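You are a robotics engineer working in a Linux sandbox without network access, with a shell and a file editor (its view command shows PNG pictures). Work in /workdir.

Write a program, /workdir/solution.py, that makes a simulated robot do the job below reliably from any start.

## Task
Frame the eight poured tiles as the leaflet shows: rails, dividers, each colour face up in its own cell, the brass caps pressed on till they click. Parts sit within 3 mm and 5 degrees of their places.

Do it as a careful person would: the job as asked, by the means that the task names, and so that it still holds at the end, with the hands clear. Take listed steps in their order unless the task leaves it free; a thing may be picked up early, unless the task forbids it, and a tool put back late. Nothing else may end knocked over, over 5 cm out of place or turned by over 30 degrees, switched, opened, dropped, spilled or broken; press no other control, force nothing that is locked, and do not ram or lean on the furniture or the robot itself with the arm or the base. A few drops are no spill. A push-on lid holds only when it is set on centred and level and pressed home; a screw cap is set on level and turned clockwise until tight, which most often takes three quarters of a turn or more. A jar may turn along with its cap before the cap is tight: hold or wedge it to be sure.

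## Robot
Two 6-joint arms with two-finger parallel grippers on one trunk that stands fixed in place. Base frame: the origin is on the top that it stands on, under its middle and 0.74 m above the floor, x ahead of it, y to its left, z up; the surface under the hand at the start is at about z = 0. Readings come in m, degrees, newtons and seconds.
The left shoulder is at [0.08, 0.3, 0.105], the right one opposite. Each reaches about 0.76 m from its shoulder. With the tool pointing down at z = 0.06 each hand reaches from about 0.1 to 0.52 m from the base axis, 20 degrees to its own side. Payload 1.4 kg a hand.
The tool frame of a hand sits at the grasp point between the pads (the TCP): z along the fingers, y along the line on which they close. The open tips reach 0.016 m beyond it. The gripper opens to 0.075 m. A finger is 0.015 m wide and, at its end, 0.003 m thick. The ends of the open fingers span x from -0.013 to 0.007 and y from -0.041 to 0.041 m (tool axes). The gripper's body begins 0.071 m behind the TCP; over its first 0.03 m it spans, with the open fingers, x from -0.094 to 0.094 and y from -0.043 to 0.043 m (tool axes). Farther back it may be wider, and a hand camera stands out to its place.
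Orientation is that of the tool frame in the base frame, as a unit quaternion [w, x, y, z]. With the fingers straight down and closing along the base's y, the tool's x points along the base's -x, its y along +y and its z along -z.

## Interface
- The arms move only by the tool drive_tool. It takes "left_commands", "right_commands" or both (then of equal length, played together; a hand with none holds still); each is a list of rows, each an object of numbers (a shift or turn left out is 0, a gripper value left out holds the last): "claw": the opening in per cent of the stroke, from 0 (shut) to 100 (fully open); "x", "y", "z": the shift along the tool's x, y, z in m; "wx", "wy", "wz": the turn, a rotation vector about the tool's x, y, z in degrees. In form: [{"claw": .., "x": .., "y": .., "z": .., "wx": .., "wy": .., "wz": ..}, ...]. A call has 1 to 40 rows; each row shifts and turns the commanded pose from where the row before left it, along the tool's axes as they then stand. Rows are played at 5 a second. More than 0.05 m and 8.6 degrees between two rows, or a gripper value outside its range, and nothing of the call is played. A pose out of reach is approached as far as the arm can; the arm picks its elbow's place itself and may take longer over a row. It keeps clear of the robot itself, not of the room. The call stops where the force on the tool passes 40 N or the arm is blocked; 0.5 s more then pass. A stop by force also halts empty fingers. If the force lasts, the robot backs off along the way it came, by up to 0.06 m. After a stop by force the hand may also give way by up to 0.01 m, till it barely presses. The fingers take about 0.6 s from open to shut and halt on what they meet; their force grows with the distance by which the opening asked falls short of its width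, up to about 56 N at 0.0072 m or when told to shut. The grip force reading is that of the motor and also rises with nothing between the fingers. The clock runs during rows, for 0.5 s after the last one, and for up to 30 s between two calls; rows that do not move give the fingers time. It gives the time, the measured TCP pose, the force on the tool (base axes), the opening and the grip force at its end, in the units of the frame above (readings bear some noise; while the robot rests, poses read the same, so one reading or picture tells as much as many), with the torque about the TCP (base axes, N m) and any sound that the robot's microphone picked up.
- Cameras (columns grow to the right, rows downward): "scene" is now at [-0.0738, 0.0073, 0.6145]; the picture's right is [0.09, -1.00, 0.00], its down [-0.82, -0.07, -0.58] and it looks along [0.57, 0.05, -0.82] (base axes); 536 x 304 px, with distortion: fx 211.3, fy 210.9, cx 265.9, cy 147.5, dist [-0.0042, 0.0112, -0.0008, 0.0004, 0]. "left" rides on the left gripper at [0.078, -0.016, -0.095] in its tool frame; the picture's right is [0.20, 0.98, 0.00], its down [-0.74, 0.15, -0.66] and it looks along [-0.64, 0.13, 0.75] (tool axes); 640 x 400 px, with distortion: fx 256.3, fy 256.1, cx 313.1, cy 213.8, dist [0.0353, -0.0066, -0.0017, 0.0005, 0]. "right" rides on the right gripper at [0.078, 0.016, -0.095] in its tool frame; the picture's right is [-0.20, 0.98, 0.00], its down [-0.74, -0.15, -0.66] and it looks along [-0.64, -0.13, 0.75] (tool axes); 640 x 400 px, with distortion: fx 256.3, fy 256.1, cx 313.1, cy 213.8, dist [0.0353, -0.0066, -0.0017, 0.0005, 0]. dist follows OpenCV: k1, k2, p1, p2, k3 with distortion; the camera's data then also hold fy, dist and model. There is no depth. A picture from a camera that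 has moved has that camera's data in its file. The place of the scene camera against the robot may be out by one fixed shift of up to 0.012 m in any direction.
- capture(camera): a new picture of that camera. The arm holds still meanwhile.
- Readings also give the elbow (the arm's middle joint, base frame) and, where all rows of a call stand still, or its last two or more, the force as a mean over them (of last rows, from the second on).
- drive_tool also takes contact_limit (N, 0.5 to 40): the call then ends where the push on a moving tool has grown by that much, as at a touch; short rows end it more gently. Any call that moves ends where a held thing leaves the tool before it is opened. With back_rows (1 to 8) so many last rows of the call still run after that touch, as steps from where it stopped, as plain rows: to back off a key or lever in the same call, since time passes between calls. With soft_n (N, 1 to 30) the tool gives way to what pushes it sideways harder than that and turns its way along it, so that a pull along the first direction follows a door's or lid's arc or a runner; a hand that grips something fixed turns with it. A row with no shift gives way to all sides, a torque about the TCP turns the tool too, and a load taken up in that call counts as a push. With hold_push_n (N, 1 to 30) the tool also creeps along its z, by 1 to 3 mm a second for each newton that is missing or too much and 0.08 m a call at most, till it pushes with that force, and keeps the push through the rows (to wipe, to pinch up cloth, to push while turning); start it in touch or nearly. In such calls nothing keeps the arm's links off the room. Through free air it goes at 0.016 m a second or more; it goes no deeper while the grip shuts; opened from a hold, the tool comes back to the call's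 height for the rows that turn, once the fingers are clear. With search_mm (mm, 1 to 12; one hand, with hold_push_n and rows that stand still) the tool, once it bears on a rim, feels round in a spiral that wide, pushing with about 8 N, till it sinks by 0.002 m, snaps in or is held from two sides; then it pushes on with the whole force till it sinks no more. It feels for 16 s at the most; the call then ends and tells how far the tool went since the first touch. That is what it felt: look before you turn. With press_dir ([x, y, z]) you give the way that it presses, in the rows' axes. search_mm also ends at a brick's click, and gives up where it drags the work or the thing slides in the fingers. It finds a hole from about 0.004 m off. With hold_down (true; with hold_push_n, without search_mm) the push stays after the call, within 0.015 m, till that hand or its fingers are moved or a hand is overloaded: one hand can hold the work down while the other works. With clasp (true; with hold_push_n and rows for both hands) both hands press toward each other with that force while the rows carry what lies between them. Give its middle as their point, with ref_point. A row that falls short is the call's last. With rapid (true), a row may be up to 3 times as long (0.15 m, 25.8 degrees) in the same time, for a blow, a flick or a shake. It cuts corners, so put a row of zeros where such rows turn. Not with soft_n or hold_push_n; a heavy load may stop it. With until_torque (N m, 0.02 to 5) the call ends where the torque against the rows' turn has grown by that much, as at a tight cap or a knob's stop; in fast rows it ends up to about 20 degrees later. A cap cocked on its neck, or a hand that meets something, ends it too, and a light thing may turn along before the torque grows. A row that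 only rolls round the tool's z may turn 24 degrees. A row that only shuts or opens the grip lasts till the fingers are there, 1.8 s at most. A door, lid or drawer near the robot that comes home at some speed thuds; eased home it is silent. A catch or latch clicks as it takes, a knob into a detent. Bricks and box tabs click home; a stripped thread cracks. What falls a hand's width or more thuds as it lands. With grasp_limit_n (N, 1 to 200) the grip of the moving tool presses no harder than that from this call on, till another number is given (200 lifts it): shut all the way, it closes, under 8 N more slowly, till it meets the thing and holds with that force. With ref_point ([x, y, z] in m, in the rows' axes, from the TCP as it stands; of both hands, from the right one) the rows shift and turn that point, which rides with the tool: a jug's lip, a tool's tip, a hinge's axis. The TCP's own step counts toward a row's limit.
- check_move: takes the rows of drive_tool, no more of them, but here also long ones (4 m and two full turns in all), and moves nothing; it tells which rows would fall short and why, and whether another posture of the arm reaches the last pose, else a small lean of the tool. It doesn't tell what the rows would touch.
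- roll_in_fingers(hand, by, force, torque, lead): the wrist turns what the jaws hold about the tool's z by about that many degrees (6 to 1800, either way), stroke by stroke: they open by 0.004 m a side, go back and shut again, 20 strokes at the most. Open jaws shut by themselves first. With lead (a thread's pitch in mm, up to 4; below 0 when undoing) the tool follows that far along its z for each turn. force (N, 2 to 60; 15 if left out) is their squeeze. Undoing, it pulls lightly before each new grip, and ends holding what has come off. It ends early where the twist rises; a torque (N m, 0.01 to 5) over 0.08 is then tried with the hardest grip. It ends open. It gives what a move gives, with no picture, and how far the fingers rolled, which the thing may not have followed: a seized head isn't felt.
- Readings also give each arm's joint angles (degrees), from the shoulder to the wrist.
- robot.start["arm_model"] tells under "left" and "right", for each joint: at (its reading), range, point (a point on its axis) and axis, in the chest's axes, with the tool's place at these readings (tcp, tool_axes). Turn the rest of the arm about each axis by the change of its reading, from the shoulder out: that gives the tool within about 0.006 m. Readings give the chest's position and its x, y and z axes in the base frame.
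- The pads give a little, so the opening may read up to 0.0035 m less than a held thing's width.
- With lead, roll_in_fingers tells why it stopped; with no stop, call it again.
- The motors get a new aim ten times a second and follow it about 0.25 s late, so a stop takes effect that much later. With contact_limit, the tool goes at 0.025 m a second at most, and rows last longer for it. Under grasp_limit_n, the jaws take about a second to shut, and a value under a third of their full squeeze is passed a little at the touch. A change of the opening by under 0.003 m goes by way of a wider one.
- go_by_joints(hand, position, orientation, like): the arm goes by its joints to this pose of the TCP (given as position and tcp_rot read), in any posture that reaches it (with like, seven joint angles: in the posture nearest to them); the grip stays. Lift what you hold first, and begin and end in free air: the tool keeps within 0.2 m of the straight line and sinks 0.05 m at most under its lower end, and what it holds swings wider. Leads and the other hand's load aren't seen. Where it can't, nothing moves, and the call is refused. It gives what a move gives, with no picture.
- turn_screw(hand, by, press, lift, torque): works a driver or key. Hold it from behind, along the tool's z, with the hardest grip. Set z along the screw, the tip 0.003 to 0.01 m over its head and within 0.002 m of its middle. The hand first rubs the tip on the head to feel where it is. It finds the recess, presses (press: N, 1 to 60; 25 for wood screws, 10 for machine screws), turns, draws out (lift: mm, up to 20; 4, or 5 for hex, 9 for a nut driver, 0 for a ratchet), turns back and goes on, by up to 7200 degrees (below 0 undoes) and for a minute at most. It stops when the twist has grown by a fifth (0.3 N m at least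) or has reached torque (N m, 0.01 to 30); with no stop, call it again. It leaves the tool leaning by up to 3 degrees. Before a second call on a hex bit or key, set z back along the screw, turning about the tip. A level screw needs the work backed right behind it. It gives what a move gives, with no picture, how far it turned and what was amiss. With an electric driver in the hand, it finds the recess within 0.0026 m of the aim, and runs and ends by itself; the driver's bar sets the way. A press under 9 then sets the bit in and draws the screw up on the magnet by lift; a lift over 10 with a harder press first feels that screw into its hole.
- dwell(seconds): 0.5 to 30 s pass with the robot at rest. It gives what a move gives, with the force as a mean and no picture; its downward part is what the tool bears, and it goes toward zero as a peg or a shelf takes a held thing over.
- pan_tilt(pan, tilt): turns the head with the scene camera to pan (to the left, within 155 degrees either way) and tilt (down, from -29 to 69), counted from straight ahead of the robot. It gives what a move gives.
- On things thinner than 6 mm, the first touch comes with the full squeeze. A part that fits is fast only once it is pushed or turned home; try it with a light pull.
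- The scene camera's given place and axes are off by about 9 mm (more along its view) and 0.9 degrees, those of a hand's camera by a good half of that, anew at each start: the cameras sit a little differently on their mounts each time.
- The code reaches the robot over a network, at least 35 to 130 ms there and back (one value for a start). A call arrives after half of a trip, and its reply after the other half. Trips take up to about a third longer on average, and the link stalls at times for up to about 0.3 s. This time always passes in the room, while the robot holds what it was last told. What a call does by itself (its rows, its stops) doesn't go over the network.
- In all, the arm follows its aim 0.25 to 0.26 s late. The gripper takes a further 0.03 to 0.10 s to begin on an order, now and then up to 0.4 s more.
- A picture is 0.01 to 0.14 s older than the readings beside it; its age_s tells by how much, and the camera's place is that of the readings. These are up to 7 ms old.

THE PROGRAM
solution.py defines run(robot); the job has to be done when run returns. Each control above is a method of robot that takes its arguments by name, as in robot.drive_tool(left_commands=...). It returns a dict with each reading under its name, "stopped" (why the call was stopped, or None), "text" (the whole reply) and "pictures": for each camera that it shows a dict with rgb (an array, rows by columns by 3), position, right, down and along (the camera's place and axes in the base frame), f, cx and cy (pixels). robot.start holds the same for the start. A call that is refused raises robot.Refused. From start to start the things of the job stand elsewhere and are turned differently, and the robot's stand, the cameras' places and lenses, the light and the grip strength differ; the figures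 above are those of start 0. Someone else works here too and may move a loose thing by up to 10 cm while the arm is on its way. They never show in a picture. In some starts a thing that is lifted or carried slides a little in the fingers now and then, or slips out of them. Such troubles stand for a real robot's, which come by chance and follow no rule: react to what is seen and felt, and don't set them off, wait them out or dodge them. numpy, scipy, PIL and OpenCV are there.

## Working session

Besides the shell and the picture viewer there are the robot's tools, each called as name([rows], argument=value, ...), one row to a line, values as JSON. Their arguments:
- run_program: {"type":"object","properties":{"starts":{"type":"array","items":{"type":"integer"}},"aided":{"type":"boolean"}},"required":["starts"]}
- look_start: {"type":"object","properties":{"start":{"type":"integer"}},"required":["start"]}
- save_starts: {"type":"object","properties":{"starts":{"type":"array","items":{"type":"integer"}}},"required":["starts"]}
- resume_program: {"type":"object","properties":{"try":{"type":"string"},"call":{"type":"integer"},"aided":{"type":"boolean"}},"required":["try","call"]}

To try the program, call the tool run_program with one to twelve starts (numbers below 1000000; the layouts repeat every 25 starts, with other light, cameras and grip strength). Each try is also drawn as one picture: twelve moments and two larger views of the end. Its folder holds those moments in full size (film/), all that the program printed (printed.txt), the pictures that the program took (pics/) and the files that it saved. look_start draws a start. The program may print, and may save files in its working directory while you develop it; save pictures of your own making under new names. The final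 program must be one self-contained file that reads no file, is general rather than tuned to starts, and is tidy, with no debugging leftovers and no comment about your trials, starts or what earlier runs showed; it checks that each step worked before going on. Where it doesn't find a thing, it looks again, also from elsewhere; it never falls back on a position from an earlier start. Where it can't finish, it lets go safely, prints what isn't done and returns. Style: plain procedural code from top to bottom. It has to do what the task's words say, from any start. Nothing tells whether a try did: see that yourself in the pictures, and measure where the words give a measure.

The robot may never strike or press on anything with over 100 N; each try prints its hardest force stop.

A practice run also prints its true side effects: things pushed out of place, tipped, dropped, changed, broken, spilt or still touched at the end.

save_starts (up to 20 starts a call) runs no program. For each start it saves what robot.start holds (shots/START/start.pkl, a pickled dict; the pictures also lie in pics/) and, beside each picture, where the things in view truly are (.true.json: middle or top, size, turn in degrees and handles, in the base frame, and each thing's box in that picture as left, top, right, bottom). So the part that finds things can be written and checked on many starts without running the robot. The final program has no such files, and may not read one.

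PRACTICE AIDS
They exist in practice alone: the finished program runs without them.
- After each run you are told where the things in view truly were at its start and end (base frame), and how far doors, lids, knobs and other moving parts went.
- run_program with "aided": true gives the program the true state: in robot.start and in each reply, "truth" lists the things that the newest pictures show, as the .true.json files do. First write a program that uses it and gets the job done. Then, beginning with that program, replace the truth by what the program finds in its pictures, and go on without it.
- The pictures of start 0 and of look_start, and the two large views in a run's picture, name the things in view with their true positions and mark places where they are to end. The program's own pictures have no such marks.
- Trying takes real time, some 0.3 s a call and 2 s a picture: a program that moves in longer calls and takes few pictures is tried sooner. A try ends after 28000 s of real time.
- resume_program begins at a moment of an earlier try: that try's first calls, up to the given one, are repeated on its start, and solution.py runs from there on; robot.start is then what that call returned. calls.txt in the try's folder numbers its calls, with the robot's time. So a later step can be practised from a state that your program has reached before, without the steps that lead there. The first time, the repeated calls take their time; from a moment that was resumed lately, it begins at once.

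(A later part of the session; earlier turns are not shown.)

```bash
cd /workdir; cat src/p3_filter.py src/p4_find.py
```

```text
# ---------------------------------------------------------------- the filter

KINDS = ["nest", "board"] + ["long rail"] * 2 + ["short rail"] * 2 + ["cap"] * 4 + ["long divider"]
KINDS += ["short divider"] * 3 + list(TILES)
VIEW_SPREAD = spread(0.12, 0.05)
BOARD_PLAY = spread((0.45, 0.45, 0.05), (0.02, 0.02, 0.15))
UNSEEN = {"samples": 0, "agreement": 0.0, "worse half": 0.0, "ends": 0.0}
world = {}


def set_up(robot):
    """Everything that the program knows lives in world; each arm, thing and the head own a slot in the filter."""
    start = robot.start
    world.update(robot=robot, reply=start, clicks=0, random=np.random.default_rng(0), head={"errors": np.zeros(6)},
                 bare=np.zeros(MAP_SIZE, np.uint8), room=np.full(MAP_SIZE, -1.0))
    world["things"] = [dict(UNSEEN, kind=kind, state="lost", pose=np.eye(4), moves=0) for kind in KINDS]
    world.update({kind: world["things"][KINDS.index(kind)] for kind in ("nest", "board", "long divider")})
    for hand in HANDS:
        arm = world[hand] = make_arm(start, hand)
        arm["joints"] = arm["aim"] = arm["rest joints"] = arm["at"]
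        arm["nominal mount"] = arm["mount"] = inverse(arm["tool"]) @ given_pose(start["pictures"][hand])
    spreads = []
    for owner, own in [(world[hand], ERROR_SPREAD) for hand in HANDS] + [(world["head"], spread((7, 7, 14), 0.6))] + [
            (thing, spread(1, 1)) for thing in world["things"]]:
        owner["slot"] = np.arange(len(own)) + len(spreads)
        spreads += list(own)
    world["doubt"] = np.diag(np.square(spreads))


def forget(slot, spreads):
    world["doubt"][slot, :] = world["doubt"][:, slot] = 0
    loosen(slot, spreads)


def loosen(slot, spreads):
    world["doubt"][slot, slot] += spreads ** 2


def grip_doubt(thing, spreads):
    """Doubt of a held thing that may have moved by so much about the point where it is pinched, in the tool's axes."""
    link = carry_over(inverse(thing["pose"]) @ pose(Z * 0.011))
    return link * spreads ** 2 @ link.T


def loosen_grip(thing, spreads):
    world["doubt"][np.ix_(thing["slot"], thing["slot"])] += grip_doubt(thing, spreads)


def lay(thing, frame, shift=4.0, angle=4.0):
    """Notes that a thing lies flat at about this pose."""
    thing.update(state="loose", pose=flat_pose(*frame[:3, 3], yaw_of(frame)))
    forget(thing["slot"], spread((shift, shift, 0.05), (0.03, 0.03, angle)))


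def tie(thing, frame, anchor, spreads):
    """Notes that a thing sits at this pose on another, give or take so much."""
    thing.update(state="set", pose=anchor["pose"] @ frame)
    link, doubt = carry_over(inverse(frame)), world["doubt"]
    doubt[thing["slot"]] = link @ doubt[anchor["slot"]]
    doubt[:, thing["slot"]] = doubt[:, anchor["slot"]] @ link.T
    loosen(thing["slot"], spreads)


def jolt_board():
    """The board may have moved within the little play of its nest, and what is set on it moves along."""
    board, links = world["board"], np.zeros((len(world["doubt"]), 6))
    for thing in world["things"][1:]:
        if thing["state"] == "set":
            links[thing["slot"]] = carry_over(inverse(thing["pose"]) @ board["pose"]) * (1, 1, 0, 0, 0, 1)
            loosen(thing["slot"], spread((0.2, 0.2, 0), (0, 0, 0.1)) * (thing is not board))
    shift_estimate(0.4 * links @ gap(np.eye(4), inverse(board["pose"]) @ world["nest"]["pose"]))
    kept = np.eye(len(links))
    kept[:, board["slot"]] -= 0.4 * links
    world["doubt"] = kept @ world["doubt"] @ kept.T + 0.64 * links * BOARD_PLAY ** 2 @ links.T


def shift_estimate(change):
    for owner in (world["left"], world["right"], world["head"]):
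        owner["errors"] = owner["errors"] + change[owner["slot"]]
    for thing in world["things"]:
        thing["pose"] = thing["pose"] @ step(change[thing["slot"]])


def age_rest(arm, joints):
    """The part of an arm's error that varies with place is forgotten as the arm travels."""
    way = gap(chain(arm, arm["rest joints"])[0], chain(arm, joints)[0])
    kept = np.exp(-np.linalg.norm(way / spread(150, 45)) - 0.02)
    rest = arm["slot"][-6:]
    arm["errors"] = np.r_[arm["errors"][:-6], arm["errors"][-6:] * kept]
    arm["rest joints"] = joints
    world["doubt"][rest, :] *= kept
    world["doubt"][:, rest] *= kept
    loosen(rest, REST_SPREAD * np.sqrt(1 - kept ** 2))
    loosen(arm["slot"], ERROR_SPREAD * 0.004)


def camera_pose(view):
    if view["camera"] == "scene":
        return view["given"] @ step(world["head"]["errors"])
    arm = world[view["camera"]]
    return true_chain(arm, view["joints"])[0] @ arm["mount"]


def camera_effects(view):
    """Step of the camera, in its own axes, for each number in the filter."""
    effects = np.zeros((6, len(world["doubt"])))
    if view["camera"] == "scene":
        effects[:, world["head"]["slot"]] = np.eye(6)
    else:
        arm = world[view["camera"]]
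        effects[:, arm["slot"]] = carry_over(inverse(arm["mount"])) @ error_effects(arm, view["joints"])
    return effects


def hand_masks(view):
    if view["camera"] == "scene":
        return []
    tool = inverse(world[view["camera"]]["mount"])
    return [(FINGER_MASKS[side], tool @ pose(Y * side * view["opening"] / 2), None) for side in (-1, 1)] + [
        (PALM_MASK, tool, None)]


def bodies_in(view):
    """What should show in a view. The pose of a held thing is kept in the frame of its tool."""
    outer, bodies = inverse(camera_pose(view)), []
    for thing in world["things"]:
        if thing["state"] == view["camera"]:
            bodies.append((SHAPES[thing["kind"]], inverse(world[thing["state"]]["mount"]) @ thing["pose"], thing))
        elif thing["state"] in ("loose", "set"):
            frame = outer @ thing["pose"]
            reach = 0.7 if view["camera"] != "scene" else 2
            if -0.1 < frame[2, 3] and np.linalg.norm(frame[:3, 3]) < reach:
                bodies.append((SHAPES[thing["kind"]], frame, thing))
    return bodies + hand_masks(view)


def scene_of(view):
    return view, inverse(camera_pose(view)), bodies_in(view)


def tint(colours):
    """Colours in a space where distance tells how unlike they are."""
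    logs = np.log(np.asarray(colours, np.float32) + 15)
    return logs @ np.array([[0.23, 2, 0], [0.23, -2, 2], [0.23, 0, -2]], np.float32)


def aim_roughly(view):
    """Searches the camera poses that the filter allows for the one whose colours agree best with the picture."""
    height, width = view["image"].shape[:2]
    grid = np.stack(np.meshgrid(np.arange(0, width, 4), np.arange(0, height, 4)), -1)
    rays, bodies = to_rays(view, grid), bodies_in(view)
    depth, colours, owners = cast(rays, bodies)
    riding = np.array([use is None or use["state"] in HANDS for _, _, use in bodies] + [False])[owners]
    telling = (owners >= 0) & ~riding & (np.linalg.norm(tint(colours) - tint(TABLE), axis=1) > 0.35)
    chosen = world["random"].permutation(np.flatnonzero(telling))[:500]
    effects = camera_effects(view)
    allowed = effects @ world["doubt"] @ effects.T
    if len(chosen) < 20:
        return np.zeros(len(world["doubt"]))
    points, wanted = np.c_[rays[chosen], np.ones(len(chosen))] * depth[chosen, None], tint(colours[chosen])
    image = tint(cv2.GaussianBlur(view["image"], (0, 0), 1.5))
    image[cv2.resize(riding.reshape(grid.shape[:2]).astype(np.uint8), (width, height)) > 0] = 0
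    mean, cloud = np.zeros(6), allowed * 1.5
    for _ in range(10):
        tries = world["random"].multivariate_normal(mean, cloud, 500, method="cholesky")
        seen = sample(image, project(view, apply(inverse(step(tries)), points)))
        best = tries[np.argsort(-np.exp(-((seen - wanted) ** 2).sum(-1) / 0.15).sum(1))[:35]]
        mean, cloud = best.mean(0), np.cov(best.T) * 1.2 + cloud * 0.15
    return world["doubt"] @ effects.T @ np.linalg.solve(allowed, mean)


def fit_edges(view, change, things):
    """Moves the estimate till the edges of these things meet. Notes how well each agrees, and gives the new doubt."""
    doubt, effects, wanted = world["doubt"], camera_effects(view), [id(thing) for thing in things]
    shift_estimate(change)
    for thing in world["things"]:
        thing.update(UNSEEN)
    for reach, scale in stages_for(view):
        bodies = [(shape, frame, use and id(use) in wanted and use) for shape, frame, use in bodies_in(view)]
        samples, misses, likeness = match_edges(view, bodies, reach, scale)
        numbers = np.unique(samples[:, 5]).astype(int)
        if not len(numbers):
            return doubt
        links, slopes = np.zeros((len(numbers), 6, len(doubt))), np.zeros((len(samples), len(numbers), 6))
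        members = samples[:, 5] == numbers[:, None]
        for i, number in enumerate(numbers):
            _, frame, thing = bodies[number]
            links[i] = -carry_over(inverse(frame)) @ effects * (thing["state"] not in HANDS)
            links[i, :, thing["slot"]] += np.eye(6)
            slopes[members[i], i] = edge_slopes(view, samples[members[i]], frame)
        crosswise = is_crosswise(slopes.sum(1))
        links, slopes = links.reshape(-1, len(doubt)), slopes.reshape(len(samples), -1)
        allowed = links @ doubt @ links.T + np.diag(np.tile(VIEW_SPREAD, len(numbers)) ** 2)
        whole, left = misses + slopes @ (links @ change), misses
        sizes, trusted = tolerances(view, samples), np.ones(len(samples), bool)
        for width in np.geomspace(reach, 0.5 * scale + 0.1 * reach, 8):
            weighted = weigh(samples, slopes, likeness * trusted, left / (width * sizes), scale)
            blend = np.linalg.inv(np.eye(len(allowed)) + weighted @ slopes @ allowed)
            pull = blend @ weighted @ whole
            left = whole - slopes @ (allowed @ pull)
            agreeing = (likeness > 0.45) & (np.abs(left) < sizes)
            shares = (members & agreeing).sum(1) / members.sum(1)
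            trusted = (shares > 0.4) @ members if reach <= 3 and width < 1.2 else trusted
        shift_estimate(doubt @ (links.T @ pull) - change)
        change = doubt @ (links.T @ pull)
    for number, own in zip(numbers, members):
        ahead = apply(inverse(bodies[number][1]), samples[:, :3])[:, 0] > 0
        *halves, ends = [(agreeing[own & part].sum() + 2) / ((own & part).sum() + 3) for part in (ahead, ~ahead, crosswise)]
        bodies[number][2].update({"samples": own.sum(), "agreement": agreeing[own].mean(), "worse half": min(halves),
                                  "ends": ends})
    gain = links @ doubt
    doubt = doubt - gain.T @ blend @ weighted @ slopes @ gain
    return (doubt + doubt.T) / 2


def stages_for(view):
    """How far to seek edges, and how much to blur, in pixels, from coarse to fine."""
    return ((5, 1), (3, 1)) if view["camera"] == "scene" else ((16, 3), (10, 2), (5, 1), (3, 1))


def may_be_hidden(view, thing):
    """Whether something tall may stand between a hand's camera and a distant loose thing."""
    if view["camera"] == "scene" or thing["state"] != "loose":
        return False
    sight = np.linspace(camera_pose(view)[:3, 3], thing["pose"][:3, 3], 20)
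    return np.linalg.norm(sight[-1] - sight[0]) > 0.22 and tall_distance(sight).min() < 0


def snapshot():
    return world["doubt"].copy(), [(owner, dict(owner)) for owner in [world[name] for name in HANDS + ("head",)] + world["things"]]


def restore(saved):
    world["doubt"] = saved[0].copy()
    for owner, old in saved[1]:
        owner.update(old)


def study(view):
    """Corrects the filter with a picture. Tells whether the picture could be matched with what is known."""
    before = snapshot()
    things = [thing for thing in world["things"] if not may_be_hidden(view, thing)]
    effects, doubt = camera_effects(view), world["doubt"]
    blur = np.sqrt(np.diag(effects @ doubt @ effects.T) @ [25, 25, 10, 1, 1, 0.5]) * view["f"]
    for attempt in range(int(blur > 8), 3):
        new_doubt = fit_edges(view, aim_roughly(view) if attempt else np.zeros(len(doubt)), things)
        marks = np.array([(thing["samples"], thing["agreement"]) for thing in things if thing["state"] not in HANDS])
        view["agreement"] = marks.prod(1).sum() / max(marks[:, 0].sum(), 1)
        if view["agreement"] > 0.55 or marks[:, 0].sum() < 15 and not attempt:
            world["doubt"] = new_doubt
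            return True
        restore(before)
    world["doubt"] = fit_edges(view, np.zeros(len(doubt)), [thing for thing in things if thing["state"] in HANDS])
    return False


def refit(view, thing, doubt, lift=0.0):
    """Seeks a thing within this doubt from many starts, and moves it if it clearly fits better there."""
    outer = inverse(world[thing["state"]]["mount"] if thing["state"] in HANDS else camera_pose(view))
    shape, others = SHAPES[thing["kind"]], [body for body in bodies_in(view) if body[2] is not thing]
    shifts = world["random"].multivariate_normal(np.r_[Z * lift, 0, 0, 0], doubt, 30, method="cholesky")
    starts, before, needed = thing["pose"] @ step(shifts), snapshot(), max(thing["agreement"] + 0.18, 0.5)
    for stages, kept in ((((9, 1), (4, 1)), 4), (((6, 1), (3, 1), (3, 1)), 1)):
        fits = [fit_alone([(view, outer, others)], shape, start, doubt / 6, stages) for start in starts]
        fits.sort(key=lambda fit: -fit[1] * fit[2] / (fit[1] + 3))
        starts = [fit[0] for fit in fits[:kept]]
    if fits[0][2] > needed:
        thing["pose"] = fits[0][0]
        forget(thing["slot"], spread(0.05, 0.05))
        world["doubt"][np.ix_(thing["slot"], thing["slot"])] += doubt / 16
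        study(view)
        if thing["agreement"] < needed:
            restore(before)


def evenly_lit(view):
    """The picture, scaled smoothly so that the table and the board have their own colours all over it."""
    image = view["rgb"].astype(np.float32)
    height, width = image.shape[:2]
    x, y = np.meshgrid(np.linspace(-1, 1, width), np.linspace(-height / width, height / width, height))
    terms = np.dstack([np.ones_like(x), x, y, x * x, x * y, y * y])
    rays = to_rays(view, np.stack(np.meshgrid(np.arange(0, width, 6), np.arange(0, height, 6)), -1))
    _, colours, owners = cast(rays, bodies_in(view))
    camera = camera_pose(view)
    ways = np.c_[rays, np.ones(len(rays))] @ camera[:3, :3].T
    ground = camera[:2, 3] + ways[:, :2] * camera[2, 3] / np.maximum(-ways[:, 2:], 1e-3)
    table = (np.abs(ground - (0.35, world["nest"]["pose"][1, 3])) < (0.35, 0.5)).all(1)
    table &= (room_at(ground) > 0) | (not world["bare"].any())
    plain = (owners < 0) & table | (colours == COLOURS["wood"]).all(1)
    some = image[::6, ::6].reshape(-1, 3)
    ratios = np.log((some + 1) / colours)
    plain &= (np.ptp(ratios, axis=1) < 0.3) & (ratios.mean(1) > -0.7)
    if plain.sum() < 40:
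        return image
    ratios, rows = ratios[plain], terms[::6, ::6].reshape(-1, 6)[plain]
    field = np.vstack([np.median(ratios, axis=0), np.zeros((5, 3))])
    for scatter in (0.2, 0.15, 0.1, 0.07, 0.07):
        weighted = rows.T / (1 + ((ratios - rows @ field) ** 2).sum(1) / scatter ** 2) ** 2
        field = np.linalg.solve(weighted @ rows + np.diag([0, 1, 1, 2, 2, 2]), weighted @ ratios)
    light = terms @ field
    bounded = np.clip(light.mean(2, keepdims=True), *np.percentile((rows @ field).mean(1), (1, 99)))
    return image / np.exp(bounded + np.median(rows @ field - (rows @ field).mean(1, keepdims=True), axis=0)).astype(np.float32)


def make_view(camera, picture):
    view = dict(picture, camera=camera, given=given_pose(picture))
    if camera != "scene":
        arm = world[camera]
        view["opening"] = world["reply"][camera + "_opening"]
        view["joints"] = solve(arm, view["given"] @ inverse(arm["nominal mount"]), arm["joints"], chain)[0]
        age_rest(arm, view["joints"])
    view["image"] = evenly_lit(view)
    view["clear"] = clear_of_arms(view) if camera == "scene" else np.ones(view["image"].shape[:2], np.uint8)
    return view


# ---------------------------------------------------------------- finding things

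KIND_COLOUR = {"nest": "dark", **{colour: colour for colour in TILES}, "long rail": "brown", "short rail": "brown",
               "long divider": "white", "short divider": "white", "cap": "brass"}
LOOKALIKES = [{"dark", "brown", "grey", "peg"}, {"white", "cream", "grey"}, {"brass", "gold", "peg"}]
# The parts lie within this reach of the nest: (x from, x to, y from, y to).
KIT_AREA = np.array([-0.42, 0.38, -0.53, 0.53])
CELL = 2 * MM
MAP_CORNER, MAP_SIZE = np.array([-0.2, -1.2]), (550, 1200)


def cover(view, bodies, colours=tuple(COLOURS)):
    """The clear pixels of a view less the solids of these colours. The board's face stays, as things may lie there."""
    mask = view["clear"].copy()
    for solids, frame, _ in bodies:
        for part in solids:
            points = apply(frame, part["edges"][:, :3])
            small = np.ptp(part["corners"], axis=0)[:2].min() < 0.15
            if part["colour"] in colours and small and (points[:, 2] > 0.012).any():
                pixels = np.round(project(view, points[points[:, 2] > 0.012])).astype(np.int32)
                cv2.fillConvexPoly(mask, cv2.convexHull(pixels), 0)
    return mask


def clear_of_arms(view):
    """The pixels of a scene picture that the arms do not cover."""
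    clear = np.ones(view["image"].shape[:2], np.uint8)
    for hand in HANDS:
        tool, points, _ = chain(world[hand], world[hand]["joints"])
        corners = np.vstack([points[0] * (1, 1, 0), points, tool[:3, 3]])
        for point in apply(inverse(camera_pose(view)), np.linspace(corners[:-1], corners[1:], 12).reshape(-1, 3)):
            radius = 0.045 * view["f"] * np.linalg.norm(point) / max(point[2], 0.05) ** 2
            cv2.circle(clear, project(view, point).astype(int).tolist(), int(radius), 0, -1)
    return clear


def chance_of(view, name):
    """For each pixel, how much it looks like the table or like the top of a thing of this colour."""
    if "chances" not in view:
        image = cv2.GaussianBlur(view["image"], (0, 0), 0.3 if view["camera"] == "scene" else 1.2)
        light, red, yellow = cv2.split(tint(image) - tint(TABLE))
        hue, depth, value = cv2.split(cv2.cvtColor(image, cv2.COLOR_RGB2HSV))
        plain = ramp(np.abs(red), 0.3, 0.15)
        pale, far = ramp(np.abs(red + 0.15), 0.35, 0.25), view["camera"] == "scene"
        chances = view["chances"] = {
            "table": ramp(np.abs(light + 0.05), 0.2, 0.13) * ramp(np.abs(yellow), 0.3, 0.18) * plain,
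            "bare": np.float32((np.abs(light + 0.06) < 0.15) & (np.abs(yellow - 0.03) < 0.15) & (np.abs(red) < 0.11)),
            "dark": ramp(light, -0.06, -0.18),
            "white": pale * ramp(yellow, -0.08, -0.22) * (ramp(light, 0.05, 0.12) if far else ramp(light, -0.25, -0.1)),
            "cream": pale * ramp(light, 0.05, 0.12) * ramp(yellow, -0.36, -0.24) * ramp(yellow, 0.12, 0.02),
            "brown": ramp(light, -0.14, -0.28) * ramp(red, -0.1, 0.02) * ramp(red, 0.7, 0.5) * (
                ramp(light, -0.95, -0.75) * ramp(yellow, 0.45, 0.25) if far
                else ramp(light, -1.4, -1.2) * ramp(red - yellow, 0.0, 0.2)),
            "brass": ramp(yellow, 0.2, 0.45) * ramp(light, -0.03, -0.12) * ramp(np.abs(hue - 40), 18, 12)}
        for colour in set(TILES) - {"cream"}:
            own = cv2.cvtColor(np.float32([[COLOURS[colour]]]), cv2.COLOR_RGB2HSV)[0, 0]
            chances[colour] = ramp(np.abs((hue - own[0] + 180) % 360 - 180), *((16, 11) if colour in (
                "red", "pink", "gold") else (30, 20))) * ramp(value / own[2], 0.55, 0.7)
            chances[colour] *= ramp(depth, 0.42, 0.52) if colour in ("gold", "red") else ramp(depth, 0.15, 0.27)
    return view["chances"][name]


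def from_above(view, image, corner, size, height):
    """An image of a view laid out on the plane at this height; rows run along x and columns along y."""
    points = np.dstack([corner + np.stack(np.indices(size), -1) * CELL, np.full(size, height)])
    camera = camera_pose(view)
    steep = np.linalg.norm(points - camera[:3, 3], axis=-1) < 3.5 * (camera[2, 3] - height)
    return sample(image, np.where(steep[..., None], project(view, apply(inverse(camera), points)), -1e4))


def templates(kind, yaw):
    """Weights over the top of a thing and over a band around it."""
    length, width = HALF[kind][:2]
    reach = int((np.hypot(length, width) + 0.014) / CELL)
    x, y = np.meshgrid(*[np.arange(-reach, reach + 1) * CELL] * 2, indexing="ij")
    along, across = np.abs(x * np.cos(yaw) + y * np.sin(yaw)), np.abs(y * np.cos(yaw) - x * np.sin(yaw))
    outside = np.hypot(x, y) - length if kind == "cap" else np.maximum(along - length, across - width)
    inside = np.clip(-outside / CELL + 0.3, 0, 1) * (outside > (-0.009 if kind == "nest" else -1))
    band = (outside > (0.006 if kind == "cap" else 0.003)) & (outside < 0.011) | (
        (kind == "nest") & (outside < -0.015) & (outside > -0.025))
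    band = band * np.where((along > length) & (across < width) & (length > 2 * width), 4.0, 1.0)
    return (inside / inside.sum()).astype(np.float32), (band / band.sum()).astype(np.float32)


def spot(view, kind, area):
    """Places in an area where a view shows a thing of this kind that is not yet known, as (score, pose)."""
    corner, size = area[::2], tuple(((area[1::2] - area[::2]) / CELL).astype(int))
    colour = KIND_COLOUR[upright(kind)]
    alike = {colour, "black"}.union(*(group for group in LOOKALIKES if colour in group))
    seen = cv2.erode(cover(view, bodies_in(view), alike), np.ones((3, 3))).astype(np.float32)
    chance = chance_of(view, colour)
    foreign = chance + (kind != "nest") * 0.3 * (1 - chance_of(view, "table"))
    layers = np.dstack([1.4 * chance - 0.4, foreign]) * seen[..., None] - np.float32([0.2, 0]) * (1 - seen[..., None])
    layers = from_above(view, layers, corner, size, HALF[kind][2] * (1 if kind == "cap" else 2))
    rows, columns = np.nonzero(cv2.blur(layers[..., 0], (3, 3)) > 0.3)
    if not len(rows):
        return []
    pad = int(HALF[kind].max() / CELL) + 8
    low = np.maximum([rows.min() - pad, columns.min() - pad], 0)
    layers = cv2.split(layers[low[0]:rows.max() + pad, low[1]:columns.max() + pad])
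    yaws = np.arange(0, min(symmetry(kind), np.pi), 0.004 / HALF[kind].max())
    best, best_yaw = np.full(layers[0].shape, -1.0), np.zeros(layers[0].shape)
    for yaw in yaws[np.abs(np.sin(yaws)) < 0.4] if kind == "nest" else yaws:
        inside, band = (cv2.filter2D(layer, -1, weights, borderType=cv2.BORDER_CONSTANT)
                        for layer, weights in zip(layers, templates(kind, yaw)))
        best_yaw[inside - band > best], best = yaw, np.maximum(best, inside - band)
    peaks = np.argwhere((best > 0.15) & (best >= cv2.dilate(best, np.ones((9, 9)))))
    return [(best[r, c], flat_pose(*(corner + (low + (r, c)) * CELL), HALF[kind][2], best_yaw[r, c])) for r, c in peaks]


def symmetry(kind):
    """The least turn that leaves a thing looking the same."""
    if kind.endswith(STANCES[1]):
        return 2 * np.pi
    return np.pi if is_bar(kind) else np.pi / 2 if upright(kind) in TILES else 15 * DEG


def twins(kind):
    """The turns that leave a thing looking the same."""
    return pose(axes=turn(Z * np.arange(0, 2 * np.pi - 0.01, symmetry(kind))[:, None]))


def most_level(part, frame):
    """The stance in which a part with this pose is most level, and its pose in that stance."""
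    ways = [(part + stance, way) for stance in STANCES for way in frame @ twins(part) @ inverse(stance_turn(part + stance))]
    return max(ways, key=lambda way: way[1][2, 2])


def footprint(thing, corner, grow):
    points = apply(thing["pose"], (HALF[thing["kind"]] + grow) * [(1, 1, 0), (1, -1, 0), (-1, -1, 0), (-1, 1, 0)])
    return np.round((points[:, :2] - corner) / CELL).astype(np.int32)[:, ::-1]


def distance_to(things, points):
    """Distance from points to the nearest of these things, taken as boxes; below 0 inside one."""
    least = np.full(points.shape[:-1], 1.0)
    for thing in things:
        beyond = np.abs((points - thing["pose"][:3, 3]) @ thing["pose"][:3, :3]) - HALF[thing["kind"]]
        least = np.minimum(least, np.linalg.norm(np.maximum(beyond, 0), axis=-1) + np.minimum(beyond.max(-1), 0))
    return least


def standing(but=None):
    return [thing for thing in world["things"] if thing["state"] in ("loose", "set") and thing is not but]


def spine(kind):
    """Points along the middle of a thing, a half width short of its ends."""
    return np.linspace(-1, 1, 25)[:, None] * X * (HALF[kind][0] - HALF[kind][1])


def kit_area():
    return KIT_AREA + np.repeat(world["nest"]["pose"][:2, 3], 2)


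def lost(kind):
    return [thing for thing in world["things"] if thing["state"] == "lost" and thing["kind"] == kind]


def resting_pose(kind, frame):
    """The level pose at which a thing would rest here, on the table or on what lies there."""
    points = apply(frame, spine(kind)) * (1, 1, 0)
    tops = [thing["pose"][2, 3] + HALF[thing["kind"]][2] for thing in standing()
            if distance_to([thing], points + Z * thing["pose"][2, 3]).min() < 0]
    return flat_pose(*frame[:2, 3], max(tops + [0]) + HALF[kind][2], yaw_of(frame))


def is_on_table(kind, frame):
    """Whether a pose is not deep in what the map has as blocked, as that of a picture on the leaflet is."""
    return np.median(room_at(apply(frame, spine(kind)))) > -0.008 - 1.5 * HALF[kind][1]


def sightings(view, kind, area):
    """Like spot, for a thing that may also lie on the board or on other parts."""
    eye, found = camera_pose(view)[:3, 3], []
    for score, frame in spot(view, kind, area):
        rise = resting_pose(kind, frame)[2, 3] - frame[2, 3]
        frame = resting_pose(kind, shifted(frame, (eye - frame[:3, 3]) * rise / (eye[2] - HALF[kind][2])))
        if is_on_table(kind, frame):
            found.append((score, frame))
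    return found


def find_parts(view):
    """Finds the parts that lie flat on the table in a view, the likeliest first; their edges must fit."""
    found = [(score, frame, kind) for kind in PARTS for score, frame in spot(view, kind, kit_area())]
    for score, frame, kind in sorted(found, key=lambda entry: -entry[0]):
        points = apply(frame, spine(kind))
        free = distance_to(standing(), points).min() > 0.5 * HALF[kind][1]
        if lost(kind) and free and np.median(room_at(points)) > -0.025 - 2 * HALF[kind][1]:
            fitted, samples, share = fit_alone([scene_of(view)], SHAPES[kind], frame,
                                               np.diag(spread((8, 8, 0.1), (0.1, 0.1, 6)) ** 2), stages_for(view))
            if samples >= 5 and share > 0.5 and share + score > 0.95:
                lay(lost(kind)[0], fitted, 6, 0.003 / HALF[kind][0] / DEG)


def find_board(view):
    """Finds the nest with the board in it, trying errors of the camera along its view.

    From then on the nest is the fixed point of the filter.
    """
    nest, board = world["nest"], world["board"]
    nest["state"] = board["state"] = "lost"
    found = []
    for depth in np.arange(-45, 61, 15) * MM:
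        world["head"]["errors"] = np.r_[Z * depth, 0, 0, 0]
        found += [(score, depth, frame) for score, frame in spot(view, "nest", np.array([0.0, 0.8, -0.8, 0.8]))]
    score, depth, frame = max(found, key=lambda entry: entry[0], default=(0, 0, 0))
    world["head"]["errors"] = np.r_[Z * depth, 0, 0, 0]
    if score < 0.3:
        return False
    lay(nest, frame @ flat_pose(0, 0, 0, np.pi * (frame[0, 0] < 0)), 20, 3)
    in_nest = pose(Z * (BOARD_TOP - HALF["board"][2] - HALF["nest"][2]))
    tie(board, in_nest, nest, BOARD_PLAY)
    if not study(view):
        return False
    nest["state"] = "set"
    forget(nest["slot"], spread(0.02, 0.01))
    tie(board, in_nest, nest, BOARD_PLAY)
    return True


def wide_patches(mask, width, area):
    """The parts of a mask that are at least so wide and so large, in cells."""
    _, patches, sizes, _ = cv2.connectedComponentsWithStats(
        cv2.morphologyEx(mask.astype(np.uint8), cv2.MORPH_OPEN, np.ones((width, width))))
    return np.uint8((patches > 0) & (sizes[patches, cv2.CC_STAT_AREA] > area))


def map_table(view):
    """Adds the bare table that a view shows to the map; all else may be something tall."""
    layers = np.dstack([chance_of(view, "bare") * view["clear"], cover(view, bodies_in(view))])
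    bare, seen = cv2.split(from_above(view, layers.astype(np.float32), MAP_CORNER, MAP_SIZE, 0.0))
    known = (seen > 0.5) & (world["bare"] > 0)
    if not world["bare"].any() or (bare[known] > 0.5).sum() > 0.55 * known.sum():
        world["bare"] |= wide_patches(bare > 0.5, 7, 600)
    for thing in standing():
        cv2.fillConvexPoly(world["bare"], footprint(thing, MAP_CORNER, 0.012), 1)
    free = world["bare"].copy()
    for place in (world["left"]["points"][0, :2], world["right"]["points"][0, :2], np.zeros(2)):
        cv2.circle(free, ((place - MAP_CORNER) / CELL).astype(int)[::-1], 90, 1, -1)
    blocked = wide_patches(1 - free, 13, 900)
    world["room"] = CELL * (cv2.distanceTransform(1 - blocked, cv2.DIST_L2, 5)
                            - cv2.distanceTransform(blocked, cv2.DIST_L2, 5))


def room_at(points):
    """Distance on the map to the nearest place that is not known to be free; below 0 inside one."""
    cells = np.clip(((points[..., :2] - MAP_CORNER) / CELL).astype(int), 0, np.array(MAP_SIZE) - 1)
    return world["room"][cells[..., 0], cells[..., 1]]
```

```bash
cd /workdir; cat src/p5_move.py src/p6_survey.py
```

```text
# ---------------------------------------------------------------- clearance

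TALL = 0.2
PEGS = np.array([(x, y, 14) for x in (69, -69) for y in (133, -133)]) * MM
HALF["peg"] = np.array([4, 4, 10]) * MM
# Balls (x, y, z, radius) in the tool's frame; a finger's y counts from its pad outward.
FINGER_BALLS = np.array([(6, 2, 15, 1), (-4, 2, 15, 1), (5, 3, 4, 2), (-4, 3, 4, 2), (-13, 3, 4, 2),
                         (4, 4, -9, 3), (-9, 4, -9, 3), (-22, 4, -9, 3), (0, 8, -27, 7), (-18, 8, -27, 7),
                         (-36, 8, -27, 7), (-10, 15, -54, 18), (-70, 25, -62, 22)]) * MM
BODY_BALLS = np.array([(-43, 0, -100, 45), (-43, 0, -140, 35), (30, 0, -92, 22), (80, 12, -95, 21),
                       (80, -12, -95, 21)]) * MM
# The balls by which the robot keeps a hand clear of itself.
GUARD_BALLS = np.array([(-35, 0, -82, 65), (82, 19, -126, 11), (82, -19, -126, 11), (-1, 0, -35, 23), (-51, 0, -58, 30)]) * MM


def hand_balls(opening):
    return np.vstack([(FINGER_BALLS + (0, opening / 2, 0, 0)) * (1, side, 1, 1) for side in (-1, 1)] + [BODY_BALLS])


def thing_balls(kind, frame):
    """Small balls that fill a thing's lower rim, in the frame that its pose is given in."""
    half = HALF[kind] - 3 * MM
    points = [(x, y, -half[2]) for x in np.linspace(-half[0], half[0], int(half[0] / 0.008) + 2) for y in (-half[1], half[1])]
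    return np.c_[apply(frame, np.array(points)), np.full(len(points), 3 * MM)]


def obstacles(but=None):
    pegs = [{"kind": "peg", "pose": world["board"]["pose"] @ pose(place)} for place in PEGS]
    return standing(but) + pegs


def tall_distance(points):
    """Distance to whatever stands where the table is not bare. The leaflet behind the nest leans back."""
    behind = np.clip(points[..., 0] - world["nest"]["pose"][0, 3] - 0.1, 0, 0.5 * np.abs(points[..., 2]))
    return np.maximum(room_at(points - behind[..., None] * X), points[..., 2] - TALL)


def foot_of(hand):
    return apply(step(world[hand]["errors"][10:16]), world[hand]["points"][:1])[0] * (1, 1, 0)


def rod_distance(points, start, end):
    span = (end - start)[..., None, :]
    offsets = points - start[..., None, :]
    share = np.clip((offsets * span).sum(-1, keepdims=True) / (span * span).sum(-1, keepdims=True), 0, 1)
    return np.linalg.norm(offsets - share * span, axis=-1)


def body_distance(arm, joints, balls):
    """Least distance from balls on the tool to the robot's upper arm, its two feet and its post."""
    tool, links, _ = chain(arm, joints)
    points = apply(tool, balls[:, :3])
    feet = [world[hand]["points"][0] * (1, 1, 0) + (0.007, 0, 0.046) for hand in HANDS]
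    rods = [(foot - 0.073 * Y, foot + 0.073 * Y, 0.04) for foot in feet]
    rods += [(-0.005 * X, -0.005 * X + 0.6 * Z, 0.05), (links[..., 1, :], links[..., 2, :], 0.05)]
    return (np.min([rod_distance(points, start, end) - radius for start, end, radius in rods], 0) - balls[:, 3]).min(-1)


def clearances(hand, joints, balls, things):
    """For each posture, the least distance to the table, to these things, and to tall things and the robot."""
    tool, links, _ = true_chain(world[hand], joints)
    points, radii = apply(tool, balls[:, :3]), balls[:, 3]
    low, near = points[..., 2] - radii < 0.07, np.ones(points.shape[:-1])
    near[low] = distance_to(things, points[low])
    forearm = np.concatenate([links[..., 2:, :], (links[..., 2:3, :] + 2 * links[..., 3:4, :]) / 3], -2)
    post = (foot_of("left") + foot_of("right")) / 2 - X * 0.06
    around = np.min([(tall_distance(points) - radii).min(-1), tall_distance(forearm).min(-1) - 0.04,
                     rod_distance(forearm, post, post + 0.6 * Z).min(-1) - 0.08,
                     body_distance(world[hand], joints, np.vstack([GUARD_BALLS, balls[balls[:, 3] < 4 * MM]]))], 0)
    return np.minimum((points[..., 2] - radii).min(-1), forearm[..., 2].min(-1) - 0.035), (near - radii).min(-1), around


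# ---------------------------------------------------------------- moving

PARK = np.radians([-145, 15, 50, 80, 90, 0])
STROKE = 0.075


def order(control, **arguments):
    """Works one of the robot's controls and notes the readings."""
    reply = getattr(world["robot"], control)(**arguments)
    world["clicks"] += "snap" in str(reply.get("heard"))
    if "left_position" in reply:
        world["reply"] = reply
        for hand in HANDS:
            axes = Rotation.from_quat(np.roll(reply[hand + "_tcp_rot"], -1)).as_matrix()
            guess = np.radians(reply[hand + "_joint angles"])[JOINTS]
            world[hand]["joints"] = solve(world[hand], pose(reply[hand + "_position"], axes), guess, chain)[0]
            if reply["stopped"]:
                world[hand]["aim"] = world[hand]["joints"]
    return reply


def tool_pose(hand):
    return true_chain(world[hand], world[hand]["joints"])[0]


def opening_of(hand):
    return world["reply"][hand + "_opening"]


def held_by(hand):
    return next((thing for thing in world["things"] if thing["state"] == hand), None)


def pose_of(thing):
    return tool_pose(thing["state"]) @ thing["pose"] if thing["state"] in HANDS else thing["pose"]


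def rows_along(hand, path, pace):
    """Rows that take the tool along a path of joint angles; at pace 1 they are about as long as allowed."""
    arm = world[hand]
    path = np.vstack([arm["aim"], path])
    dense = np.concatenate(np.linspace(path[:-1], path[1:], 30, axis=1))
    frames = chain(arm, dense)[0]
    lengths = np.linalg.norm((gap(frames[:-1], frames[1:]) / spread(45, 7.7)).reshape(-1, 2, 3), axis=2).max(1)
    counts = np.r_[0, np.cumsum(lengths / pace + 1e-9)]
    marks = np.linspace(0, counts[-1], int(counts[-1]) + 2)
    frames = chain(arm, np.transpose([np.interp(marks, counts, column) for column in dense.T]))[0]
    steps = gap(np.eye(4), inverse(frames[:-1]) @ frames[1:]) / (1, 1, 1, DEG, DEG, DEG)
    return [dict(zip(("x", "y", "z", "wx", "wy", "wz"), row.tolist())) for row in steps]


def play(hand, rows, **options):
    """Plays rows. Tells whether they ended at a touch; any other stop is a failure."""
    for first in range(0, len(rows), 40):
        reply = order("drive_tool", **{hand + "_commands": rows[first:first + 40]}, **options)
        if reply["stopped"]:
            if "contact_limit" not in options:
                raise Failed(f"the {hand} arm stopped: {reply['stopped']}")
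            return True
    return False


def follow(hand, path, pace, **options):
    """Moves along a path of joint angles. The arm ends a little off at random, so its aim follows only in part."""
    arm = world[hand]
    far = np.abs(path[-1] - arm["aim"]).max() > 10 * DEG
    touched = play(hand, rows_along(hand, path, pace), **options)
    goal = true_chain(arm, path[-1])[0]
    short = any("out of reach" in key for key in world["reply"]) and not is_near(tool_pose(hand), goal, 4, 2)
    arm["awkward"] += [goal] * (short and not touched)
    arm["aim"] = arm["joints"] if touched or far or short else path[-1] + 0.4 * (arm["joints"] - path[-1])
    return touched


def set_claw(hand, opening, force=200):
    play(hand, [{"claw": float(np.clip(100 * opening / STROKE, 0, 100))}, {}], grasp_limit_n=force)


def trace(hand, frames, pace, **options):
    """Takes the tool through true poses that lie close together."""
    joints, room = solve(world[hand], frames, world[hand]["joints"])
    if room.min() < -0.5 * DEG:
        world[hand]["awkward"].append(frames[-1])
        raise Failed(f"the {hand} arm can't reach that far")
    return follow(hand, joints, pace, **options)


def glide(hand, goal, pace=0.3, **options):
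    """Takes the tool straight to a true pose."""
    start = tool_pose(hand)
    return trace(hand, moved(start, gap(start, goal) * np.linspace(0.25, 1, 4)[:, None]), pace, **options)


def outward(hand, places):
    way = (places - foot_of(hand)) * (1, 1, 0)
    return way / np.linalg.norm(way, axis=-1, keepdims=True)


def above(hand, frame, lift):
    """Joint angles for the tool this far over a pose, with the fingers leaning outward if the arm needs that."""
    leans = np.cross(outward(hand, frame[:3, 3]), Z) * np.arange(0, 30, 2)[:, None] * DEG
    joints, room = solve(world[hand], moved(frame, np.c_[np.tile(Z * lift, (len(leans), 1)), leans]))
    if room.max() < 0:
        raise Failed(f"the {hand} arm can't get over that place")
    return joints[np.argmax(np.minimum(room, 2 * DEG))]


def rise(hand, lift, pace=0.4):
    start = tool_pose(hand)
    follow(hand, [above(hand, start, lift * share) for share in (0.25, 0.5, 1)], pace)


def route(hand, goal):
    """A short path of joint angles to a goal that keeps the arm and its load clear of everything."""
    start, load, things = world[hand]["joints"], held_by(hand), obstacles()
    balls = hand_balls(opening_of(hand))[np.r_[0, 4:13, 13, 17:31]]
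    balls = np.vstack([balls, thing_balls(load["kind"], load["pose"])]) if load else balls
    shares = np.linspace(0, 1, 13)[1:, None]
    limits = world[hand]["range"] + (2 * DEG, -2 * DEG)
    limits[2, 0] = PARK[2]

    def margin(joints):
        table, near, around = clearances(hand, joints, balls, things)
        return np.minimum(np.minimum(table - 0.01, near), around)

    ends = margin(np.array([start, goal]))
    far = np.abs(goal - start).max()
    best = (-np.inf, None)
    for count, scatter in ((1, 0), (24, 4), (40, 10), (60, 20), (90, 35), (120, 35), (120, 50)):
        vias = np.linspace(start, goal, 4)[1:3] + scatter * DEG * (
            world["random"].normal(size=(count, 2, 6)) * (0.7, 0.6, 0.6, 0.6, 0.1, 0.7 * min(far, 1))
            - world["random"].random((count, 1, 1)) * (0, 1.5, -0.3, 0, 0, 0))
        corners = np.concatenate([np.tile(start, (count, 1, 1)), np.clip(vias, *limits.T), np.tile(goal, (count, 1, 1))], 1)
        paths = (corners[:, :-1, None] + shares * np.diff(corners, axis=1)[:, :, None]).reshape(count, -1, 6)
        needed = np.minimum(ends[0] - 2 * MM + 0.03 * np.abs(paths - start).max(-1),
                            ends[1] - 2 * MM + 0.03 * np.abs(paths - goal).max(-1))
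        lack = np.minimum(margin(paths) - np.minimum(needed, 0.018), 0).min(1)
        scores = 1000 * lack - np.linalg.norm(np.diff(corners, axis=1) * (1, 2, 1, 0.5, 0.5, 0.3), axis=2).sum(1)
        best = max(best, (scores.max(), corners[scores.argmax(), 1:]), key=lambda entry: entry[0])
        if lack[scores.argmax()] > -0.2 * MM:
            return best[1]
    if lack.max() < -8 * MM:
        raise Failed(f"no clear way for the {hand} arm")
    return best[1]


def is_parked(hand):
    return np.abs(world[hand]["joints"] - PARK).max() < 20 * DEG


def park(hands):
    for hand in hands:
        if not is_parked(hand):
            follow(hand, route(hand, PARK), 1)


def travel(hand, goal):
    """Takes an arm to these joint angles, after the other arm has made room."""
    park([other for other in HANDS if other != hand])
    for _ in range(3):
        follow(hand, route(hand, goal), 0.7 if held_by(hand) else 1)
        if is_near(tool_pose(hand), true_chain(world[hand], goal)[0], 12, 4):
            return
    raise Failed(f"the {hand} arm did not get to its place")


def look(camera):
    view = make_view(camera, order("capture", camera=camera)["pictures"][camera])
    if camera != "scene":
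        world[camera]["joints"] = view["joints"]
    view["matched"] = world["nest"]["state"] != "lost" and study(view)
    return view


# ---------------------------------------------------------------- looking around

def view_over(hand, point, distance, ways):
    """Joint angles from which the hand's camera sees a point from about this far, aslant along one of these ways."""
    way = outward(hand, point)
    yaws, pitches, leans = (grid.ravel() * DEG for grid in np.meshgrid(range(-90, 91, 15), range(-10, 51, 10), (0, -25, 25)))
    axes = turn(np.cross(way, Z) * pitches[:, None] + way * leans[:, None])
    axes = axes @ turn(Z * (np.arctan2(way[1], way[0]) + yaws[:, None])) @ DOWN
    joints, room = solve(world[hand], pose(point - axes @ (0.03, 0, distance), axes))
    least = np.min(clearances(hand, joints, hand_balls(STROKE), obstacles()), 0)
    slant = (axes @ (-0.048, 0, distance + 0.095) @ np.transpose(ways)).max(1) / (distance + 0.1)
    hidden = tall_distance(point - axes @ (-0.048, 0, distance + 0.095) * 0.5) < 0.01
    scores = 5 * np.minimum(slant, 0.6) - 0.3 * np.abs(yaws) - np.abs(pitches - 0.1) - 2 * np.abs(leans) - 3 * hidden
    scores = np.where((room > 2 * DEG) & (least > 0.025), scores, -np.inf)
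    return joints[scores.argmax()] if np.isfinite(scores.max()) else None


def glance(hands, point, distance, way=np.zeros(3)):
    """The view of a point from the first of these hands that can get there; or None."""
    for hand in hands:
        joints = view_over(hand, point, distance, [way])
        if joints is not None:
            travel(hand, joints)
            return take_stock(look(hand))
    return None


def handiest(point):
    """The hands by their distance from a point; one that is out already counts as nearer."""
    return sorted(HANDS, key=lambda hand: np.linalg.norm(point - foot_of(hand)) + 0.15 * is_parked(hand))


def peer_at(point):
    """Looks at a point and the table around it from some new side."""
    for _ in range(12):
        aim = (point + world["random"].normal(size=3) * 0.05) * (1, 1, 0)
        if glance([HANDS[world["random"].integers(2)]], aim, world["random"].uniform(0.11, 0.26)):
            return


def shows_table(view, thing):
    """Whether a view shows bare table where a good part of a thing's top should be."""
    half = HALF[thing["kind"]]
    top = np.array([(x, y, 1) for x in np.linspace(-0.8, 0.8, 9) for y in (-0.5, 0, 0.5)]) * half
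    pixels = project(view, apply(inverse(camera_pose(view)) @ thing["pose"], top))
    return sample(chance_of(view, "table"), pixels[None]).mean() > 0.2


def take_stock(view):
    """Loose parts that a view shows to be gone are lost, and the bare table in it is mapped."""
    if view["matched"]:
        for thing in standing():
            near = view["camera"] == "scene" or is_near(camera_pose(view), thing["pose"], 250, 360)
            if near and thing["state"] == "loose" and thing["samples"] > 5 and thing["agreement"] < 0.4:
                thing["state"] = "lost" if shows_table(view, thing) else "loose"
        map_table(view)
    return view


def overview():
    """Looks at everything with the scene camera, with both arms out of its way."""
    park(HANDS)
    return take_stock(look("scene"))


def find_camera(hand):
    """Learns where the camera sits against the fingers, from a picture taken at rest."""
    arm, picture = world[hand], order("capture", camera=hand)["pictures"][hand]
    arm["nominal mount"] = arm["mount"] = inverse(chain(arm, arm["joints"])[0]) @ given_pose(picture)
    mount = find_mount(make_view(hand, picture), arm["nominal mount"], opening_of(hand))
    arm["mount"] = arm["mount"] if mount is None else mount
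    return mount is not None


def survey():
    """Finds the hands' cameras, the board and the parts, and learns the errors of both arms."""
    for hand in HANDS:
        found = False
        for bearing in (world[hand]["joints"][0] / DEG, -100):
            follow(hand, np.radians([[bearing, 0, 70, 80, 90, 0]]), 1)
            set_claw(hand, STROKE)
            found = found or find_camera(hand)
        follow(hand, [PARK], 1)
        if not found and not find_camera(hand):
            raise Failed(f"the {hand} camera does not show the fingers")
    for pan in (world["robot"].start["head pan, tilt"][0], 0, 35, -35):
        order("pan_tilt", pan=pan, tilt=58)
        if find_board(look("scene")):
            break
    else:
        raise Failed("the board is not in sight")
    view = overview()
    find_parts(view)
    study(view)
    map_table(view)
    middle = world["nest"]["pose"][:3, 3] * (1, 1, 0)
    for hand in HANDS:
        way = outward(hand, middle)
        nearer = way * max(np.linalg.norm(middle - foot_of(hand)) - 0.5, 0)
        for shift, distance in ((0, 0.2), (0.14, 0.13), (-0.14, 0.13)):
            glance([hand], middle - nearer + np.cross(Z, way) * shift, distance)


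def swirls(scenes, frame):
    """Above 0 if the top face of a tile with this pose is seen to bear a pattern, below 0 if it is seen to be plain."""
    face, amounts = np.c_[(np.indices((37, 37)).reshape(2, -1).T - 18) * MM, np.full(37 * 37, 0.01)], []
    for view, outer, others in scenes:
        points, light = apply(outer @ frame, face), np.log(view["image"].sum(2) + 30)
        lines = np.abs(cv2.GaussianBlur(light, (0, 0), 1) - cv2.GaussianBlur(light, (0, 0), 2.5))
        pixels = project(view, points)
        shown = cast(points[:, :2] / points[:, 2:], others)[0] > points[:, 2]
        shown &= ((pixels > 0) & (pixels < light.shape[::-1])).all(1)
        if -(outer @ frame)[:3, 2] @ points[0] > 0.25 * np.linalg.norm(points[0]) and shown.mean() > 0.5:
            amounts.append(np.median(sample(lines, pixels[None, shown])) - 0.005)
    return max(amounts, default=0)


def rate(kind, frame, count, share):
    """A fit as (merit, share of edges that agree, kind, pose). Sinking into things or lying aslant tells against it."""
    kind, frame = most_level(upright(kind), frame @ stance_turn(kind))
    points = apply(frame, np.vstack([part["edges"][:, :3] for part in SHAPES[kind]]))
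    sunk = -min(points[:, 2].min(), distance_to(standing()[1:2], points).min())
    share -= 0.2 * ramp(sunk, 2 * MM, 6 * MM) + 0.08 * ramp(np.arccos(min(frame[2, 2], 1)), 8 * DEG, 30 * DEG)
    return (count + 20) ** (0.25 if is_bar(kind) else 1) * (share - 0.5), share, kind, frame


def fit_stance(scenes, kind, starts):
    """The best fit of a thing from these starts in one stance."""
    sway = 0.005 / HALF[kind].max() / DEG
    doubt, stress = np.diag(spread(5, (10 if is_bar(kind) else sway, sway, sway)) ** 2), 4 if is_bar(kind) else 1
    for stages, kept in ((((14, 2), (7, 1)), 3), (((6, 1), (3, 1), (3, 1)), 1)):
        fits = [fit_alone(scenes, SHAPES[kind], start, doubt, stages, stress) for start in starts]
        fits.sort(key=lambda fit: -rate(kind, *fit)[0])
        starts = [fit[0] for fit in fits[:kept]]
    return rate(kind, *fits[0])


def best_stance(part, scenes, frame):
    """How a part lies near a pose, from several views: the share of edges that agree, its kind and its pose."""
    random, area, fits = world["random"], np.repeat(frame[:2, 3], 2) + np.array([-1, 1, -1, 1]) * (HALF[part][0] + 0.06), []
    for kind in (part, part + STANCES[1]):
        seen = [max(sightings(view, kind, area), key=lambda entry: entry[0], default=(0, frame))[1] for view, _, _ in scenes]
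        scatter = spread(3, (4, 0.005 / HALF[kind].max() / DEG, 0.003 / HALF[kind].max() / DEG))
        starts = [resting_pose(kind, guess) @ step(scatter * random.normal(size=6) * (number > 0))
                  for guess in seen + [frame] for number in range(5)]
        fits.append(fit_stance(scenes, kind, starts))
    best = max(fits, key=lambda fit: fit[0])
    for kind in [part + stance for stance in STANCES]:
        bases = best[3] @ pose(Z * (HALF[kind][2] - HALF[best[2]][2])), resting_pose(kind, best[3])
        yaws = np.arange(0, symmetry(kind) - 0.01, np.pi / 6 if part == "cap" else np.pi)
        fits += [fit_stance(scenes, kind, [base @ flat_pose(0, 0, 0, yaw)]) for yaw in yaws for base in bases]
    _, share, kind, frame = max(fits, key=lambda fit: fit[0])
    faces = frame @ stance_turn(kind) @ pose(axes=turn(np.outer((0, np.pi), X)))
    return share, *most_level(part, max(faces[:1 + (part in TILES)], key=lambda face: swirls(scenes, face)))


def views_around(part, frame):
    """Scenes that show a part near this pose from three sides."""
    middle, end = frame[:3, 3], frame[:3, 0] * max(HALF[part][0] - 0.04, 0)
    hands, scenes = handiest(middle), []
    way = outward(hands[0], middle)
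    side = frame[:3, 1] if is_bar(part) else np.cross(Z, way)
    for point, way in ((middle + end, side), (middle - end, -side), (middle, way * (not is_bar(part)))):
        view = glance(hands, point, 0.07 if part == "cap" else 0.11, way) or glance(hands, point, 0.2, way)
        scenes += [scene_of(view)] if view else []
    return scenes


def examine(thing, frame):
    """Looks closely at what may be a lost part. Notes how it lies, if the edges of some stance fit."""
    part, share = upright(thing["kind"]), 0
    for _ in range(2):
        scenes, aim = views_around(part, frame), frame[:3, 3]
        if not scenes:
            break
        share, kind, frame = best_stance(part, scenes, frame)
        if share < 0.45 or np.linalg.norm(frame[:3, 3] - aim) < 0.025:
            break
    if share < (0.55 if part in TILES else 0.62) or not is_on_table(kind, frame):
        return False
    thing.update(kind=kind, state="loose", pose=frame)
    forget(thing["slot"], spread(1, (1.5, 0.001 / HALF[part][0] / DEG, 0.001 / HALF[part][0] / DEG)))
    return True


def search(thing):
    """Looks for a lost part: around its last place, then from the head, then all over the table."""
    part, area, tried = upright(thing["kind"]), kit_area(), []
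    last = resting_pose(part, thing["pose"])
    grid = [np.array([x, y, 0]) for y in np.linspace(area[2] + 0.1, area[3] - 0.1, 5) for x in (0.58, 0.38, 0.18)]
    for point in [last[:3, 3], None] + sorted(grid, key=lambda point: np.linalg.norm(point - last[:3, 3])):
        view = overview() if point is None else glance(handiest(point), point, 0.17) or glance(HANDS, point, 0.24)
        found = [(score - np.linalg.norm(frame[:3, 3] - last[:3, 3]), frame) for kind in (part, part + STANCES[1])
                 for score, frame in (sightings(view, kind, area) if view else []) if score > 0.25]
        found, most = [frame for _, frame in sorted(found, key=lambda entry: -entry[0])], len(tried) + 2
        for frame in found[:1] + [last] * (point is None) + found[1:]:
            if len(tried) < most and not any(is_near(frame, other, 15, 180) for other in tried):
                tried.append(frame)
                if examine(thing, frame):
                    return
    thing["state"] = "missing"
```

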